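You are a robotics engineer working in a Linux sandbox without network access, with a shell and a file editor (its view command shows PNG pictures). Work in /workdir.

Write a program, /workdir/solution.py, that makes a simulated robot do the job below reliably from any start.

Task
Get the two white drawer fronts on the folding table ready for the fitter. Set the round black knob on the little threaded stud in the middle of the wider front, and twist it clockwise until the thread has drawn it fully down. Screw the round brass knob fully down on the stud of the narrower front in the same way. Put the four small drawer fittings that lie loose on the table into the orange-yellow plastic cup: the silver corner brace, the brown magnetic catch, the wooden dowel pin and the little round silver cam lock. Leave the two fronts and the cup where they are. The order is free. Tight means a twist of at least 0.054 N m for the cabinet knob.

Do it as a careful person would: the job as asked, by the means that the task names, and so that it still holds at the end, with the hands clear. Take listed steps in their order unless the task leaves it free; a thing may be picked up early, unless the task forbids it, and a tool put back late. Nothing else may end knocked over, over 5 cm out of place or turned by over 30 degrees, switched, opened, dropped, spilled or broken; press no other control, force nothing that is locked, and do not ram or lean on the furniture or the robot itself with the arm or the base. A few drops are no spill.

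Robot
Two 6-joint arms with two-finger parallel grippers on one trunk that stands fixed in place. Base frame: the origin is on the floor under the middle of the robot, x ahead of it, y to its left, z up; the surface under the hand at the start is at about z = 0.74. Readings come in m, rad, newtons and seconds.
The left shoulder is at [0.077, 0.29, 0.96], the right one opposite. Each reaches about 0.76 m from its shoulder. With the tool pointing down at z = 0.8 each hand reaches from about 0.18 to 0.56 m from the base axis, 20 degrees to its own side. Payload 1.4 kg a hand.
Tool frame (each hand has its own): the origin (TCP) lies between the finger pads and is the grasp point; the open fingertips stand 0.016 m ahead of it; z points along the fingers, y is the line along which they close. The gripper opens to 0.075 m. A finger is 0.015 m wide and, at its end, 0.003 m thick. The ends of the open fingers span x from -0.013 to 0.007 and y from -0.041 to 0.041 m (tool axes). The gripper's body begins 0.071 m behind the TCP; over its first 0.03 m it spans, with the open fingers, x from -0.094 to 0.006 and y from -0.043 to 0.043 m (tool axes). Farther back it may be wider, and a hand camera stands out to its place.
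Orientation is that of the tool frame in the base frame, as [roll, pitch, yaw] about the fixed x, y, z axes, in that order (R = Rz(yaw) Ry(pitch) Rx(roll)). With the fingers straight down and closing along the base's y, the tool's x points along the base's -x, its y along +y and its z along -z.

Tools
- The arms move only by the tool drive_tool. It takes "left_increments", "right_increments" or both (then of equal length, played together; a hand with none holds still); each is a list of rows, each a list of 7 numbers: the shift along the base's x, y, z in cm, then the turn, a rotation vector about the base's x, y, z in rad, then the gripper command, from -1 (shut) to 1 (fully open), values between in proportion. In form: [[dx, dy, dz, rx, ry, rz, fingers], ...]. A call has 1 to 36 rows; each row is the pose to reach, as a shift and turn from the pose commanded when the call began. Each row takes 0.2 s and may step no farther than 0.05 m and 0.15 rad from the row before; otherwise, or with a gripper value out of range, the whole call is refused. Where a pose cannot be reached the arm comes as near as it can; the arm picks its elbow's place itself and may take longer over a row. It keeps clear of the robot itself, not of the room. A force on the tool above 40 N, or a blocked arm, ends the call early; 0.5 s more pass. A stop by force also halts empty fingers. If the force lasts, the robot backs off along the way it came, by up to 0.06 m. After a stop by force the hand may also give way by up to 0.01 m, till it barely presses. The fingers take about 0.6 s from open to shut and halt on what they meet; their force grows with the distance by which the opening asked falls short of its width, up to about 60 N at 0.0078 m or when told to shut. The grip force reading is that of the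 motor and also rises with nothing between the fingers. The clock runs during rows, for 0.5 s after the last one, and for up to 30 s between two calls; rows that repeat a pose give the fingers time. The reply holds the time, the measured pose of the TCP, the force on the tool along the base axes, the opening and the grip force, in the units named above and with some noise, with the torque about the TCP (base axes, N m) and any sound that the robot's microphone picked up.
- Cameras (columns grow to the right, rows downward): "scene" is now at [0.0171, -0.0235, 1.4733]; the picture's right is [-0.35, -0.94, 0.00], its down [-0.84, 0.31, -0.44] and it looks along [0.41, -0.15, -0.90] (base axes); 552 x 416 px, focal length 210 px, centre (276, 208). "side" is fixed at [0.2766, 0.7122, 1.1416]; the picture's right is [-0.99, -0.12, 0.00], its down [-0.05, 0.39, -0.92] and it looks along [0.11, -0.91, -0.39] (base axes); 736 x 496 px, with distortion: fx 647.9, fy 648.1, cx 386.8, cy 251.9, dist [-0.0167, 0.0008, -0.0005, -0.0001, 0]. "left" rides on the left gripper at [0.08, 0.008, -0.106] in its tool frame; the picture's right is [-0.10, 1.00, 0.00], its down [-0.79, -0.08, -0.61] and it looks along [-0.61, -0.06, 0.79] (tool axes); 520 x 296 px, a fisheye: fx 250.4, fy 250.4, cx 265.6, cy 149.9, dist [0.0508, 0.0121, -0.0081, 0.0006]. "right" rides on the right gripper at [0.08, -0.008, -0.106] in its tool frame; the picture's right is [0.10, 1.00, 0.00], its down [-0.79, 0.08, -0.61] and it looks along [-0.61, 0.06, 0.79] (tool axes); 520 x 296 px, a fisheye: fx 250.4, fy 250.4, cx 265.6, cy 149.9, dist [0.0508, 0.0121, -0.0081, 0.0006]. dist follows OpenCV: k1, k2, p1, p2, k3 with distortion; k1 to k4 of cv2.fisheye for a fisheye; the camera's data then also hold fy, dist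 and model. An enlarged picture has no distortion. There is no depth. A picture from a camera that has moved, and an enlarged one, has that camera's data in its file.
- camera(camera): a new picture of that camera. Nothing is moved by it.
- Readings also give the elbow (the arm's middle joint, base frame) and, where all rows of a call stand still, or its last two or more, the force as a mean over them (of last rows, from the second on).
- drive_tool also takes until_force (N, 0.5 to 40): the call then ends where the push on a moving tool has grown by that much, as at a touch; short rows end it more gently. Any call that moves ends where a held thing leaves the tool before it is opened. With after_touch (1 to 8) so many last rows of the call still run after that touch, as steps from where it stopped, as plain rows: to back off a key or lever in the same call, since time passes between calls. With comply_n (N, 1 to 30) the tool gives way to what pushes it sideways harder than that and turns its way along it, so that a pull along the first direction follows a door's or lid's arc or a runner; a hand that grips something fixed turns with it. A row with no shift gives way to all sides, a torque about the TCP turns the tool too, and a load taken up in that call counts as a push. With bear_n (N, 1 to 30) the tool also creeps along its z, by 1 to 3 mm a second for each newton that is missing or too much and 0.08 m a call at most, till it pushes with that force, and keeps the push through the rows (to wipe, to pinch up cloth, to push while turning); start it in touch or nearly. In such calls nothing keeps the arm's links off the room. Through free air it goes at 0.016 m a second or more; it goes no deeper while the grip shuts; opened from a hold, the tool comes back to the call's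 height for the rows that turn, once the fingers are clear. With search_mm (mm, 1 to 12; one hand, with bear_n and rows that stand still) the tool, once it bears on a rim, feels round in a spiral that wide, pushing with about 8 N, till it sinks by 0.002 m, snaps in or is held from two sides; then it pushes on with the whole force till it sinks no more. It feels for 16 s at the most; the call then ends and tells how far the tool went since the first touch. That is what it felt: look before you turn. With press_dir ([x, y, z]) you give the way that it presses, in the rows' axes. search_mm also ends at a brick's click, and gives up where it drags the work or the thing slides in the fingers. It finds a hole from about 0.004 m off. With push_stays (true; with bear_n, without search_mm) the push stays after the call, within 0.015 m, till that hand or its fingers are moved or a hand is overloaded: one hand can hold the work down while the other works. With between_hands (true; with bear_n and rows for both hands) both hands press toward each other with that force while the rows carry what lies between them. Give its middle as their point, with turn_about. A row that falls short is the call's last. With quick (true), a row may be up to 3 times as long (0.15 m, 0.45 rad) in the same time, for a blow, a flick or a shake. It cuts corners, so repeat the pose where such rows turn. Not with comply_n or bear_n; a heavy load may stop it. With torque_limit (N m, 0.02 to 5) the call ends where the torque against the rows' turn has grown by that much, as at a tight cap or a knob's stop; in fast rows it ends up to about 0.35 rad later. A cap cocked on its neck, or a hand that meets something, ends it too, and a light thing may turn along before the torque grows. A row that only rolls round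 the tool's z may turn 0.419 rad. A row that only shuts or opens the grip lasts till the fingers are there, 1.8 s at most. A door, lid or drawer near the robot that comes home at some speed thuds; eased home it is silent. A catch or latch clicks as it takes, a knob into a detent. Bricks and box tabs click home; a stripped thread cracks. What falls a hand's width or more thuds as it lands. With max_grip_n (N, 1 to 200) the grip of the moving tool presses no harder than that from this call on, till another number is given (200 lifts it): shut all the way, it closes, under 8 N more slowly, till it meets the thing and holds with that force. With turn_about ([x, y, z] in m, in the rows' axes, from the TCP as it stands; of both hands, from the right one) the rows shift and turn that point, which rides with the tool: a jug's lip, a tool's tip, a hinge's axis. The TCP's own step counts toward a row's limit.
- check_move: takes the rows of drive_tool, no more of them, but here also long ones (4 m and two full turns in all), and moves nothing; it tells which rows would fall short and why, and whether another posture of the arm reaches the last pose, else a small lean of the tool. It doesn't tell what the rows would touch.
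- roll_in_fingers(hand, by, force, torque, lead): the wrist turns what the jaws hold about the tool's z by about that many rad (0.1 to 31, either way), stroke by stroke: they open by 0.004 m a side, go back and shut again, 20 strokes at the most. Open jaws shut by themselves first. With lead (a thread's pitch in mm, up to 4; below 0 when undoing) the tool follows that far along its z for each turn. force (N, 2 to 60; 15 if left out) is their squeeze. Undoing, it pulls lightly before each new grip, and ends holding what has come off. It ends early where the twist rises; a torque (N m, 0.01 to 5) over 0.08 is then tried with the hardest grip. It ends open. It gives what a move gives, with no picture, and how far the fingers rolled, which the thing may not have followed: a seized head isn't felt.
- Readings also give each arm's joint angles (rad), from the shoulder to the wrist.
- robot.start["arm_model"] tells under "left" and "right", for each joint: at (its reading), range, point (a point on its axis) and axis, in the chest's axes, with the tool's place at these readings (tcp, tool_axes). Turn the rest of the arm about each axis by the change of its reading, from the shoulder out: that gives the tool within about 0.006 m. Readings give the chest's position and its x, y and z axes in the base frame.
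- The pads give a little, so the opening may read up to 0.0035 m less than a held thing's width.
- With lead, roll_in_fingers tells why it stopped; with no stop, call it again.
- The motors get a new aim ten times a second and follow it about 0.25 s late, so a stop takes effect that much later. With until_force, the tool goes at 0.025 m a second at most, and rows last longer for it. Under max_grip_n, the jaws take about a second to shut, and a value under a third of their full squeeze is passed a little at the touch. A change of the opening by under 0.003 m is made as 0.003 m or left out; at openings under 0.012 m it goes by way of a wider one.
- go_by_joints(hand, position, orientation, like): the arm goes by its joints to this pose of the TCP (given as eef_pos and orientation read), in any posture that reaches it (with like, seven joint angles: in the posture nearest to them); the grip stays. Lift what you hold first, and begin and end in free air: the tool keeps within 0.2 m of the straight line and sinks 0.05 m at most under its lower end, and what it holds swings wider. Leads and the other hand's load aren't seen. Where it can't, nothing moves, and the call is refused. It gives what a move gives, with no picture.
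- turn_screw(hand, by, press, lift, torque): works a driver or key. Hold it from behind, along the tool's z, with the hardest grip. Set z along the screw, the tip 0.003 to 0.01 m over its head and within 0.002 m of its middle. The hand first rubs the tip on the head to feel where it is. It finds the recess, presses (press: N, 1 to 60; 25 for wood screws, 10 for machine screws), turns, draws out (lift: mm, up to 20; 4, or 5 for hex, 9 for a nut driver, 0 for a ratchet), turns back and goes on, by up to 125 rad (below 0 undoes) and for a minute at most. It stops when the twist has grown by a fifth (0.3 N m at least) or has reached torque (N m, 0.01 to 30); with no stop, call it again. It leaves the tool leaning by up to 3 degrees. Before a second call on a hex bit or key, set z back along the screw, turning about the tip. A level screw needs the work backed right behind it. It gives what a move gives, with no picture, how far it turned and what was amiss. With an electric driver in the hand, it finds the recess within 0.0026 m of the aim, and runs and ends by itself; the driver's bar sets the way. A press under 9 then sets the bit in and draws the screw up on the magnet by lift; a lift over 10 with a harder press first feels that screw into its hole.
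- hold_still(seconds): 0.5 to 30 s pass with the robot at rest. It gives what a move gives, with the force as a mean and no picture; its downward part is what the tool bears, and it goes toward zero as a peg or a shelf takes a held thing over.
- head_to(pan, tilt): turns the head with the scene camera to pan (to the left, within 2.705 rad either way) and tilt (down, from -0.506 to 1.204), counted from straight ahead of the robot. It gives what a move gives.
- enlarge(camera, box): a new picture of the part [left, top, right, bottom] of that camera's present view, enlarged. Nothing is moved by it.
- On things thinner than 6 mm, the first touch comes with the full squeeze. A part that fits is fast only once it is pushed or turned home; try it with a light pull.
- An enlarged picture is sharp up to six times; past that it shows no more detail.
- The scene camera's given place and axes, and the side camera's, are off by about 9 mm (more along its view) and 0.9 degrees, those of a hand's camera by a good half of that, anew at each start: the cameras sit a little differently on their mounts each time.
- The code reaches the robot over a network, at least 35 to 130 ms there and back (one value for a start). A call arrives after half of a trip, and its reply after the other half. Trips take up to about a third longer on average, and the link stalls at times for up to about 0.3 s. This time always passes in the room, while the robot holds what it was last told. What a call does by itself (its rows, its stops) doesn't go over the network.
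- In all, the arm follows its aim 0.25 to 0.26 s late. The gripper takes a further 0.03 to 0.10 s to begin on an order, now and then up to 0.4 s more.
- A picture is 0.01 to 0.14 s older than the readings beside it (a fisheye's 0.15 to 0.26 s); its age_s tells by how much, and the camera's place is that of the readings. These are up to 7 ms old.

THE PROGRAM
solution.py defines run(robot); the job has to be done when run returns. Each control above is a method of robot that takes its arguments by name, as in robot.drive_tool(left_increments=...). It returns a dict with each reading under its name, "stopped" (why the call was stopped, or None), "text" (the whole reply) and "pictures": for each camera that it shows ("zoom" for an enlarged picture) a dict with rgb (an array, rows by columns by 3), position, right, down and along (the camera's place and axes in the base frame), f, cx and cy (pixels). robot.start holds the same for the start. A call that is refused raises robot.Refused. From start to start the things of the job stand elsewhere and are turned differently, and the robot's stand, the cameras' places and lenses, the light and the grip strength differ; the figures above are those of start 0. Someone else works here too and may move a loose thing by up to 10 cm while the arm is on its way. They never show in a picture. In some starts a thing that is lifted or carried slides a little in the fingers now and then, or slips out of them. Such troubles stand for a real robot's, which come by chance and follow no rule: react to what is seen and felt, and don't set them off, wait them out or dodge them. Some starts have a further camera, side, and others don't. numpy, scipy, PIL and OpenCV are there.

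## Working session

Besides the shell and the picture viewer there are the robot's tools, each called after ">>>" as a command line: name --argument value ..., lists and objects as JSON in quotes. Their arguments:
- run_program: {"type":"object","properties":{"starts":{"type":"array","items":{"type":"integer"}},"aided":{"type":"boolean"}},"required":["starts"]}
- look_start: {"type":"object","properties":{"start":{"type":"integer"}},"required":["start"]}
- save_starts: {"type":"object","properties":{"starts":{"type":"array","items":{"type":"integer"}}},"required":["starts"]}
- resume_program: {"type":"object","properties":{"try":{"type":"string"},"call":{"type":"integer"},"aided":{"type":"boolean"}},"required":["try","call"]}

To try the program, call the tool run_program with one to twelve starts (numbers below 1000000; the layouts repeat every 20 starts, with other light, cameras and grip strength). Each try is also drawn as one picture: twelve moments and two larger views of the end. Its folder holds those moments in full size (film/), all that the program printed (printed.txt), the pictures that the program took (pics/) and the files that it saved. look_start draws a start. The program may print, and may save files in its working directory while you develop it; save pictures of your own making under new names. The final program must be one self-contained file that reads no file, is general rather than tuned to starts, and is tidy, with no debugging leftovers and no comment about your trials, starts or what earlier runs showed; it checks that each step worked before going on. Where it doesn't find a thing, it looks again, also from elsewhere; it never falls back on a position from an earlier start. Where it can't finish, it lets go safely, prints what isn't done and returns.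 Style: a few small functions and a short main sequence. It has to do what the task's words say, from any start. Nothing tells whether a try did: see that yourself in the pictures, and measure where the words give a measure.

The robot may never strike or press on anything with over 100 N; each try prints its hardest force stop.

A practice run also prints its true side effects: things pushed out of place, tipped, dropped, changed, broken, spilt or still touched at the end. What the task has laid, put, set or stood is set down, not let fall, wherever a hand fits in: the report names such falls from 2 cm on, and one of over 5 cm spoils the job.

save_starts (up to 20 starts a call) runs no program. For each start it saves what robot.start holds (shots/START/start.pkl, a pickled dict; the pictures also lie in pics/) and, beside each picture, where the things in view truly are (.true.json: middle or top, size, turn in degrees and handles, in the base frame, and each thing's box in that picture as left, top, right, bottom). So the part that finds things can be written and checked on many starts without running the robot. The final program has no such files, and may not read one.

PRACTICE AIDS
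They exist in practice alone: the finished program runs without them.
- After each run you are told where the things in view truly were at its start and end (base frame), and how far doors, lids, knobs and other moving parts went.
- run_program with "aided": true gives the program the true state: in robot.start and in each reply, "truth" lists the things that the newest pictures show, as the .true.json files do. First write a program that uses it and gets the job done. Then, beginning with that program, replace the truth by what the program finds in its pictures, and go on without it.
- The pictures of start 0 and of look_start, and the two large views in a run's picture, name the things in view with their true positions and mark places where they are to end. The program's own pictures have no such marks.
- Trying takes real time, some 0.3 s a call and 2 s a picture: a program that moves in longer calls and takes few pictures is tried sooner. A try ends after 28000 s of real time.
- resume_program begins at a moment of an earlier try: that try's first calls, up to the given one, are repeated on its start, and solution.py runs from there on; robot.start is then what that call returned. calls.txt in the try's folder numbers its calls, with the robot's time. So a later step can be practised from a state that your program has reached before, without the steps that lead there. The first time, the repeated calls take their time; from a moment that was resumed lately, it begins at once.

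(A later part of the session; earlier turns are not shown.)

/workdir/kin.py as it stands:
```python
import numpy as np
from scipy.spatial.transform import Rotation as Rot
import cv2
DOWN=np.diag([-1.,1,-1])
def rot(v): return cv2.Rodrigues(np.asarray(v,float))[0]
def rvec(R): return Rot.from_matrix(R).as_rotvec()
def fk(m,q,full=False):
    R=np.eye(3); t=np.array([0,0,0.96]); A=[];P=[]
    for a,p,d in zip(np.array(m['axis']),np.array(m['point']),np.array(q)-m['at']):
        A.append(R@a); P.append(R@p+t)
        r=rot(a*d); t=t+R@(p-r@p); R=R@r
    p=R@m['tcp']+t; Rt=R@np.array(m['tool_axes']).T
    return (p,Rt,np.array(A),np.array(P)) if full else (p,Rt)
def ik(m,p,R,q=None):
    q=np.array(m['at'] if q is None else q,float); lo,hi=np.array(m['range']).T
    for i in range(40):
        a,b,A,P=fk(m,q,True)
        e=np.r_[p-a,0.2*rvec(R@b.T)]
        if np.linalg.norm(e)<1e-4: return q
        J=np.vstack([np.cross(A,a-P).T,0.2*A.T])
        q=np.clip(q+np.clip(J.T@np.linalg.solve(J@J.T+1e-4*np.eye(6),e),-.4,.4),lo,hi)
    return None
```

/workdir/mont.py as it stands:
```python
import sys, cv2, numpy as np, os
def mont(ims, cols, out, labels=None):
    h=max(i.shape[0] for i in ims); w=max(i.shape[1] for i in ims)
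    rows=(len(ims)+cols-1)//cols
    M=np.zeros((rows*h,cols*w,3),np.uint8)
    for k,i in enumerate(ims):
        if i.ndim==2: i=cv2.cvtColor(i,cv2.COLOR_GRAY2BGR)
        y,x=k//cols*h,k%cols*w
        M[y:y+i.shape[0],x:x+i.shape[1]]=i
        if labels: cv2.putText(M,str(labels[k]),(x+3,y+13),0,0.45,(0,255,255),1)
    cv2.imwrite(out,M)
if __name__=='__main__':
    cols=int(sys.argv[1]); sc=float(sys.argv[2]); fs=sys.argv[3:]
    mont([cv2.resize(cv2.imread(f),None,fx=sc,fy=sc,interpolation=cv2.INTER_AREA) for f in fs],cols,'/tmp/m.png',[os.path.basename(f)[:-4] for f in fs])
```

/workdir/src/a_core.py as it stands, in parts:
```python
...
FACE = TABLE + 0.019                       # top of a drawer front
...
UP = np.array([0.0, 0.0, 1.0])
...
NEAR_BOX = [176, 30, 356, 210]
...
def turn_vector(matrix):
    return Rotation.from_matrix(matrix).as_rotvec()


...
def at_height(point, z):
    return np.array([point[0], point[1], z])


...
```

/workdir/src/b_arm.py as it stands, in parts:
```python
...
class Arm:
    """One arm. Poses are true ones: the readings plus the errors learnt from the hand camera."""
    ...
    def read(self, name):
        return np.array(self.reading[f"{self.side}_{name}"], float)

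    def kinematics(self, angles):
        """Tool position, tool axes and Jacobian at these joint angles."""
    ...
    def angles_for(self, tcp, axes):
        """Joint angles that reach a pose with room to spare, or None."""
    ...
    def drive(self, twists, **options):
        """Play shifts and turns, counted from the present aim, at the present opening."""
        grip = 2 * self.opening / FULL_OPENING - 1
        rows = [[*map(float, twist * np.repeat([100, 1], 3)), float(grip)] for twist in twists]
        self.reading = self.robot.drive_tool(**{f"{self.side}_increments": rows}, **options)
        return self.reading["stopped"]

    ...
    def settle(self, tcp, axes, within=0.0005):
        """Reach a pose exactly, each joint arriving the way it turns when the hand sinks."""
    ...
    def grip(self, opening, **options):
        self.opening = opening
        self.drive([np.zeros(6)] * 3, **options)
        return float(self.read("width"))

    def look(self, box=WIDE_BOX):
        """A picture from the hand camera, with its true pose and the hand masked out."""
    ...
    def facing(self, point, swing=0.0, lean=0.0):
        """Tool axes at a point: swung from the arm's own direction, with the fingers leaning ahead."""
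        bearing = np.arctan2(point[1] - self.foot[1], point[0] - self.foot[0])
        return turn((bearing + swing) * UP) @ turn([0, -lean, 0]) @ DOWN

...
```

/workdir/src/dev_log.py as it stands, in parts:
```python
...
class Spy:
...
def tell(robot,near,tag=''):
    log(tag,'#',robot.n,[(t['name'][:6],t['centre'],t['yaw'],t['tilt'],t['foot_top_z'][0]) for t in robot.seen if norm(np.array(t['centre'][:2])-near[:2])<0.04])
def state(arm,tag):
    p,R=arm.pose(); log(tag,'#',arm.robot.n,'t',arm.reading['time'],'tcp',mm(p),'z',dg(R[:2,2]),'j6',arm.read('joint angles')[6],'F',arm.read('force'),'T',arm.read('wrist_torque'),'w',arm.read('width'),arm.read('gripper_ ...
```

```bash
cd /workdir; cat runs/004_start0/dev.txt; ls runs/004_start0/pics/*zoom.png | xargs -n1 basename | tr '\n' ' '
```

```text
mount [ 4.6  1.7 -5.3]
learn [-0.7 -7.3  3.6] [-1.   2.7 -1.2]
learn [ 1.2  0.2 -0.5] [-0.1  0.2 -0. ]
learn [ 0.4  1.3 -0.2] [-0.   0.2  0.1]
learn [-1.4  0.1 -0.1] [-0.2 -0.3  0.1]
learn [ 0.5 -0.3  0.1] [ 0.1  0.  -0. ]
[-0.9 -0.3  0.   0.9  2.7 -0.3  0.2] [11.3  3.8  2.5] [-0.1 -0.1 -0.  -0.1  0.1 -0. ]
over knob # 18 t 29.2 tcp [ 270.3 -100.   800.1] z [0.2 0.2] j6 0.01 F [-0.8  0.5  1.3] T [-0.02 -0.01 -0.02] w 0.0751 0.0
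knob px [252.9356 256.2571]
at knob # 24 t 39.0 tcp [ 270.5 -100.   769.9] z [-0.  0.] j6 0.01 F [-0.3 -0.1  1.1] T [-0.03 -0.03 -0.04] w 0.0751 0.0
knob px [251.7675 321.2783]
gripped # 26 t 43.2 tcp [ 270.2 -100.1  770. ] z [-0.2  0. ] j6 0.01 F [-0.4 -0.8  2. ] T [-0.03 -0.06 -0.02] w 0.0306 17.6
 # 27 [('cabine', [0.272, -0.102, 0.755], -1.0, 0, 0.74)]
 # 29 [('cabine', [0.268, -0.106, 0.805], -1.0, 1, 0.79)]
lifted # 29 t 44.7 tcp [ 266.2 -104.4  821.5] z [-1.2 -1.1] j6 0.009 F [ 0.1  0.6 -2.2] T [ 0.   -0.03  0.03] w 0.0306 17.6
over stud # 36 t 58.7 tcp [ 409.7 -159.4  805.1] z [0.1 0.1] j6 0.0 F [-0.1 -0.6  1.1] T [-0.05 -0.01 -0.05] w 0.0306 17.6
 # 37 [('deep d', [0.41, -0.16, 0.749], 90.0, 0, 0.74), ('cabine', [0.412, -0.158, 0.791], -23.0, 1, 0.776)]
stud px [248.4442 239.7496]
over stud # 43 t 70.8 tcp [ 407.4 -162.8  802.7] z [-0.  -0.1] j6 -0.003 F [1.8 0.8 0.4] T [-0.03 -0.01 -0.03] w 0.0306 17.0
 # 44 [('deep d', [0.41, -0.16, 0.749], 90.0, 0, 0.74), ('cabine', [0.409, -0.162, 0.788], -23.0, 1, 0.773)]
stud px [257.2851 256.4397]
 # 51 [('deep d', [0.41, -0.16, 0.749], 90.0, 0, 0.74), ('cabine', [0.41, -0.16, 0.788], -22.0, 1, 0.773)]
 # 52 [('deep d', [0.41, -0.16, 0.749], 90.0, 0, 0.74), ('cabine', [0.41, -0.16, 0.788], -22.0, 1, 0.773)]
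down # 53 t 83.9 tcp [ 409.  -161.4  802.5] z [-0.1  0.2] j6 -0.009 F [-0.8  1.5  0.4] T [-0.03 -0.01 -0.05] w 0.0306 17.6
down # 54 t 84.8 tcp [ 409.3 -161.5  801.6] z [0.1 0.3] j6 -0.009 F [-0.7  0.2  1.3] T [-0.03  0.02 -0.04] w 0.0306 17.4
down # 55 t 85.8 tcp [ 409.2 -161.2  799.9] z [0.1 0.3] j6 -0.009 F [-0.9  0.3  2.3] T [-0.09  0.01 -0.02] w 0.0306 17.7
down # 56 t 86.8 tcp [ 408.8 -161.2  798.4] z [0.  0.4] j6 -0.009 F [-0.1  0.4  1.6] T [-0.04  0.05  0.  ] w 0.0306 16.9
down # 57 t 87.8 tcp [ 409.  -161.   797.9] z [0.1 0.4] j6 -0.009 F [1.5 0.6 2.3] T [-0.02  0.01 -0.04] w 0.0306 17.6
down # 58 t 88.8 tcp [ 408.8 -160.9  797.5] z [-0.   0.4] j6 -0.009 F [-2.  -0.3  4.5] T [-0.04  0.02 -0.02] w 0.0306 16.9
down # 59 t 89.8 tcp [ 408.9 -160.8  797.4] z [0.1 0.5] j6 -0.009 F [-2.4 -0.6  4.2] T [-0.02  0.04 -0.02] w 0.0306 17.6
 # 60 [('deep d', [0.411, -0.16, 0.749], 90.0, 0, 0.74), ('cabine', [0.411, -0.16, 0.783], -23.0, 4, 0.767)]
bear # 61 t 92.0 tcp [ 409.6 -160.5  796. ] z [0.1 0.6] j6 -0.009 F [-1.1 -0.9  7. ] T [-0.03  0.07 -0.01] w 0.0306 17.0
 # 62 [('deep d', [0.411, -0.16, 0.749], 90.0, 0, 0.74), ('cabine', [0.411, -0.16, 0.782], -22.0, 0, 0.767)]
   # 63 roll_in_fingers {'fingers rolled': 1.78, 'strokes': 4}
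roll # 63 t 157.3 tcp [ 418.  -161.   781.1] z [-0.1  1.2] j6 2.056 F [0.2 0.3 0.2] T [ 0.01 -0.07 -0.05] w 0.0749 0.2
 # 64 [('deep d', [0.421, -0.161, 0.749], 90.0, 0, 0.74), ('cabine', [0.421, -0.161, 0.781], -122.0, 0, 0.766)]
ht_eef_pos: [0.4202, -0.1552, 0.7815]
right_orientation: [3.096, -0.044, 1.361]
right_force: [0.2, 0.3, 0.2]
right_mean force: [0.54, 0.71, 0.57]
right_wrist_torque: [0.01, -0.07, -0.05]
right_width: 0.0749
right_gripper_force: 0.2
right_joint angles: [0.274, 0.559, 0.0, 1.963, 0.56, 1.553, 2.056]
right_elbow: [0.2141, -0.2569, 1.1841]
chest position: [0.0, 0.0, 0.9601]
chest axes: [[1.0, 0.0, 0.0], [0.0, 1.0, 0.0], [0.0, 0.0, 1.0]]
head pan, tilt: [-0.358, 1.121]
fingers rolled: 1.78
strokes: 4
   # 65 roll_in_fingers STOP the arm has no room for the strokes
   # 65 roll_in_fingers {'fingers rolled': 0.052, 'strokes': 3}
roll # 65 t 186.7 tcp [ 417.8 -163.2  779.2] z [-1.4  2.2] j6 2.053 F [-0.8  1.   0.2] T [-0.03 -0.07 -0.05] w 0.0295 13.8
 # 66 [('deep d', [0.421, -0.161, 0.749], 90.0, 0, 0.74), ('cabine', [0.421, -0.161, 0.781], -122.0, 0, 0.766)]
   # 67 roll_in_fingers STOP the arm has no room for the strokes
   # 67 roll_in_fingers {'fingers rolled': 0.052, 'strokes': 3}
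roll # 67 t 242.3 tcp [ 422.  -164.6  780.4] z [-1.7  2.3] j6 2.054 F [-1.4 -0.4  1. ] T [ 0.    0.01 -0.04] w 0.0297 15.7
 # 68 [('deep d', [0.426, -0.161, 0.749], 91.0, 0, 0.74), ('cabine', [0.426, -0.161, 0.781], -122.0, 0, 0.766)]
   # 69 roll_in_fingers STOP the arm has no room for the strokes
   # 69 roll_in_fingers {'fingers rolled': 0.052, 'strokes': 3}
roll # 69 t 267.9 tcp [ 419.9 -165.7  779.9] z [-2.4  3.7] j6 2.053 F [2.8 0.7 0. ] T [-0.11  0.03  0.03] w 0.0295 10.9
 # 70 [('deep d', [0.425, -0.16, 0.749], 91.0, 0, 0.74), ('cabine', [0.425, -0.16, 0.781], -122.0, 0, 0.766)]
004_zoom.png 006_zoom.png 008_zoom.png 011_zoom.png 013_zoom.png 015_zoom.png 023_zoom.png 031_zoom.png 033_zoom.png 036_zoom.png 046_zoom.png 055_zoom.png 064_zoom.png 065_zoom.png 074_zoom.png 077_zoom.png 080_zoom.png 083_zoom.png 086_zoom.png 089_zoom.png 
```

```bash
cd /workdir
cd runs/004_start0/pics; python3 /workdir/mont.py 3 0.8 004_zoom.png 023_zoom.png 031_zoom.png 036_zoom.png 064_zoom.png; cp /tmp/m.png /tmp/m1.png;  python3 /workdir/mont.py 4 0.5 065_zoom.png 074_zoom.png 077_zoom.png 080_zoom.png
```

```text
(no output)
```

View /tmp/m1.png

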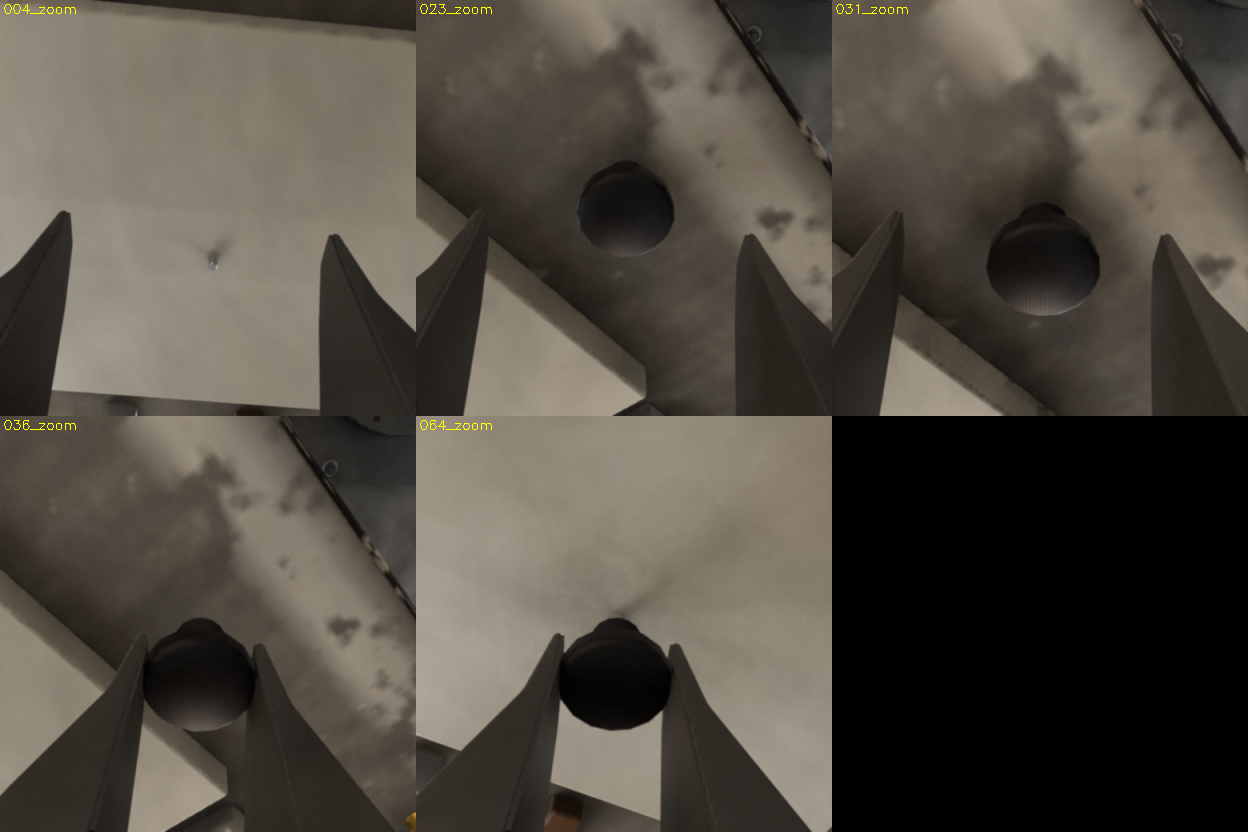

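View /tmp/m.png

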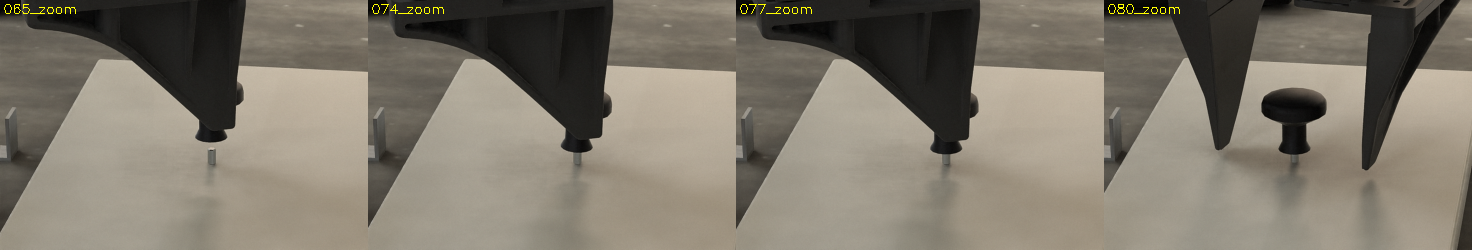

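```bash
cd /workdir; cat > fit3.py <<'E'
import pickle,re,numpy as np
from kin import *
np.set_printoptions(suppress=True,linewidth=200,precision=4)
for s in (0,2,7):
    M,log=pickle.load(open(f'runs/003_start{s}/log.pkl','rb')); E={}
    for l in open(f'runs/003_start{s}/printed.txt'):
        a=re.findall(r'\[([^\]]*)\]',l); E[float(l.split()[0])]=np.r_[np.fromstring(a[1],sep=' ')/1000,np.radians(np.fromstring(a[2],sep=' '))]
    for arm in ('right','left'):
        A=[];b=[];prev=None;sg=np.zeros(7)
        for n,o,p,off in log:
            if n!=arm or 'model' in p: continue
            q=np.array(o[n+'_joint angles']); t,R,Ax,P=fk(M[n],q,True); J=np.vstack([np.cross(Ax,t-P).T,Ax.T])
            if prev is not None:
                dq=np.linalg.pinv(J)@np.r_[t-prev[0],rvec(R@prev[1].T)]; sg=np.where(abs(dq)>.02,np.sign(dq),sg)
                W=np.diag([1,1,1,.2,.2,.2]); A.append(W@np.c_[-J*sg,np.eye(6)]); b.append(W@E[o['time']])
            prev=t,R
        A=np.vstack(A);b=np.concatenate(b); x=np.linalg.lstsq(A,b,rcond=None)[0]; print(s,arm,x[:7],np.std(A@x-b).round(4))
E
python3 fit3.py
python3 - <<'E'
import pickle
m,e,d=pickle.load(open('/workdir/runs/004_start0/cal.pkl','rb'))
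open('/workdir/src/dev_knob2.py','w').write(f'''
STICK=np.array([0.0015,0.008,0,0.008,0.006,0.004,0.004])
def sweep(arm,tcp,swings,**opt):
    q=arm.read('joint angles'); rows=[]
    for s in swings:
        q1=arm.angles_for(tcp,arm.facing(tcp,s)); arm.lead=np.clip(arm.lead+3*(q1-q),-STICK,STICK) if 0 else np.where(abs(q1-q)>0.001,np.sign(q1-q)*STICK,arm.lead); q=q1
        p,R,_=arm.kinematics(q+arm.lead); rows.append(np.append(p-arm.aim[0],turn_vector(R@arm.aim[1].T)))
    arm.aim=p,R
    return arm.drive(rows,**opt)
def run(robot):
    robot=Spy(robot); arm=Arm(robot,'right'); arm.mount=np.array({m.tolist()}); arm.errors=np.array({e.tolist()})
    m=np.array([0.41,-0.16,FACE]); t0=time.time()
    arm.drive([np.array([0,0,0.008,0,0,0])]*2); state(arm,'relax')
    arm.grip(0.05); tcp=m+0.036*UP; arm.settle(tcp,arm.facing(m)); arm.lead=-np.sign(np.linalg.pinv(arm.kinematics(arm.read('joint angles'))[2])[:,2])*STICK
    arm.aim=arm.kinematics(arm.read('joint angles')+arm.lead)[:2]
    now=0
    for i in range(24):
        sweep(arm,tcp,np.linspace(now,1.8,30)[1:]); state(arm,'back')
        arm.grip(0,max_grip_n=15)
        sweep(arm,tcp,np.linspace(1.8,-1.8,30)[1:]); now=-1.8; state(arm,'turn')
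        arm.grip(0.05); arm.look(NEAR_BOX); tell(robot,m)
        k=[t for t in robot.seen if 'knob' in t['name'] and t['centre'][2]>0.765][0]
        tcp=at_height(k['centre'],k['foot_top_z'][0]+0.029)
        if abs(robot.truth['deep drawer front']['yaw']-90)>20: break
    log(time.time()-t0)
''')
E
cat src/a_core.py src/b_arm.py src/dev_log.py src/dev_knob2.py > solution.py
```

```text
0 right [0.0021 0.0109 0.     0.0044 0.0033 0.0047 0.005 ] 0.0011
0 left [ 0.0025  0.0106 -0.      0.0046  0.0026  0.0046  0.0062] 0.001
2 right [ 0.0031  0.0114 -0.      0.0049  0.0028  0.0077  0.0047] 0.0007
2 left [ 0.0026  0.0111 -0.      0.0059  0.004   0.0046  0.0057] 0.0009
7 right [0.0017 0.0073 0.     0.0053 0.0019 0.0087 0.0046] 0.0013
7 left [0.0017 0.007  0.     0.0003 0.0005 0.0088 0.0061] 0.0017
```

>>> resume_program --try "004_start0" --call 61 --aided true

```text
start 0: the program ran to its end; ended at 208 s after 38 calls; force stops 0; side effects: none; picture: runs/005_start0/film.png
truly, at the start (base frame, m): deep drawer front middle [0.41, -0.16, 0.749], turned 90.0 degrees; small drawer front middle [0.4, 0.14, 0.749], turned 90.0 degrees; corner brace middle [0.54, -0.2, 0.746], turned 0.0 degrees; parts cup middle [0.56, -0.01, 0.77], turned 0.0 degrees; magnetic catch middle [0.54, -0.13, 0.746], turned 0.0 degrees; dowel pin middle [0.53, 0.11, 0.745], turned 0.0 degrees; cam lock middle [0.53, 0.18, 0.746], turned 0.0 degrees; cabinet knob middle [0.27, 0.08, 0.754], turned 0.0 degrees; cabinet knob middle [0.27, -0.1, 0.754], turned 0.0 degrees
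truly, at the end (base frame, m): deep drawer front middle [0.421, -0.158, 0.749], turned -59.0 degrees; small drawer front middle [0.404, 0.152, 0.749], turned 91.0 degrees; corner brace middle [0.512, -0.309, 0.746], turned 3.0 degrees; parts cup middle [0.566, -0.009, 0.77], turned 4.0 degrees; magnetic catch middle [0.582, -0.232, 0.746], turned 34.0 degrees; dowel pin middle [0.53, 0.11, 0.745], turned 0.0 degrees; cam lock middle [0.53, 0.18, 0.746], turned 0.0 degrees; cabinet knob middle [0.421, -0.158, 0.774], turned -171.0 degrees; cabinet knob middle [0.27, 0.08, 0.754], turned 0.0 degrees; claw hammer middle [0.62, -0.416, 0.754], turned 12.0 degrees; marker middle [0.741, 0.111, 0.746], turned -35.0 degrees
```

```bash
cd /workdir; cat runs/005*/dev.txt | cut -c1-170 | sed -e 's/  */ /g' | awk 'NR<14 || /cabine/ || /STOP|sound/' ; tail -7 runs/005*/dev.txt
```

```text
relax # 1 t 93.5 tcp [ 409.3 -160.8 794.8] z [-0. 0.4] j6 -0.009 F [-1.2 0. 1.4] T [ 0.02 0.01 -0.02] w 0.0751 0.0
back # 9 t 114.4 tcp [ 410.2 -161.8 793.7] z [-0.4 -0. ] j6 -1.679 F [ 1.7 0.2 -1.2] T [-0.02 -0.06 -0.09] w 0.0509 0.2
turn # 11 t 123.5 tcp [ 408.5 -157.9 791.6] z [-0.2 0. ] j6 1.681 F [ 5.2 2.2 -0.3] T [ 0.08 -0.13 0.08] w 0.0308 15.6
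 # 13 [('deep d', [0.411, -0.16, 0.749], 90.0, 0, 0.74), ('cabine', [0.411, -0.16, 0.78], 132.0, 0, 0.765)]
back # 14 t 131.4 tcp [ 412.6 -162.4 793.8] z [-0.3 -0.2] j6 -1.682 F [ 6. 3. -1.6] T [-0.07 0.04 -0.09] w 0.0497 0.0
turn # 16 t 140.3 tcp [ 409.3 -156.4 791.5] z [-0.3 0.4] j6 1.688 F [ 6.1 4.6 -0.9] T [0.02 0.14 0.09] w 0.0308 13.0
 # 18 [('deep d', [0.411, -0.159, 0.749], 90.0, 0, 0.74), ('cabine', [0.411, -0.159, 0.777], -73.0, 0, 0.763)]
back # 19 t 148.2 tcp [ 412.2 -161.4 791.9] z [-0.6 -0.3] j6 -1.677 F [ 5.1 3.2 -1.8] T [-0.01 0.02 -0.09] w 0.0499 0.0
turn # 21 t 157.1 tcp [ 409. -156.8 788.9] z [-0.5 0.2] j6 1.682 F [0.6 2. 0.1] T [-0.01 -0.15 0.09] w 0.031 12.8
 # 23 [('deep d', [0.411, -0.159, 0.749], 90.0, 0, 0.74), ('cabine', [0.411, -0.159, 0.775], 82.0, 0, 0.76)]
back # 24 t 165.0 tcp [ 411.1 -160.9 787.8] z [-0.6 -0.2] j6 -1.679 F [ 2.7 1.4 -2. ] T [ 0. 0.06 -0.07] w 0.0499 0.0
turn # 26 t 173.8 tcp [ 409.1 -159.7 787. ] z [-0.4 -0.6] j6 1.656 F [2.9 2.3 0.4] T [-0.11 0. 0.26] w 0.0308 11.9
 # 28 [('deep d', [0.411, -0.159, 0.749], 90.0, 0, 0.74), ('cabine', [0.411, -0.159, 0.774], -23.0, 0, 0.759)]
 # 31 drive_tool STOP stopped in row 22 (right hand): the held thing left the tool; the commanded pose is now the measured one
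 # 33 [('deep d', [0.404, -0.155, 0.749], 81.0, 0, 0.74), ('cabine', [0.404, -0.155, 0.774], -32.0, 0, 0.759)]
 # 38 [('deep d', [0.421, -0.158, 0.749], -59.0, 0, 0.74), ('cabine', [0.421, -0.158, 0.774], -171.0, 0, 0.759)]
   # 31 drive_tool {'stopped in row 22 (right hand)': 'the held thing left the tool; the commanded pose is now the measured one'}
turn # 31 t 189.7 tcp [ 421.2 -163.6  787.4] z [ 2.1 -1.1] j6 0.726 F [-1.1 -2.1 -0.5] T [ 0.05 -0.02  0.08] w 0.0 11.0
 # 33 [('deep d', [0.404, -0.155, 0.749], 81.0, 0, 0.74), ('cabine', [0.404, -0.155, 0.774], -32.0, 0, 0.759)]
back # 34 t 197.0 tcp [ 411.9 -155.   779.7] z [-1.7  1.1] j6 -2.049 F [ 2.4  1.7 -0.9] T [ 0.05 -0.03 -0.06] w 0.0502 0.1
turn # 36 t 206.1 tcp [ 413.6 -149.9  781.3] z [1.3 0.3] j6 1.328 F [ 4.1  1.9 -3.3] T [ 0.12 -0.15  0.26] w 0.0302 17.3
 # 38 [('deep d', [0.421, -0.158, 0.749], -59.0, 0, 0.74), ('cabine', [0.421, -0.158, 0.774], -171.0, 0, 0.759)]
165.7809488773346
```

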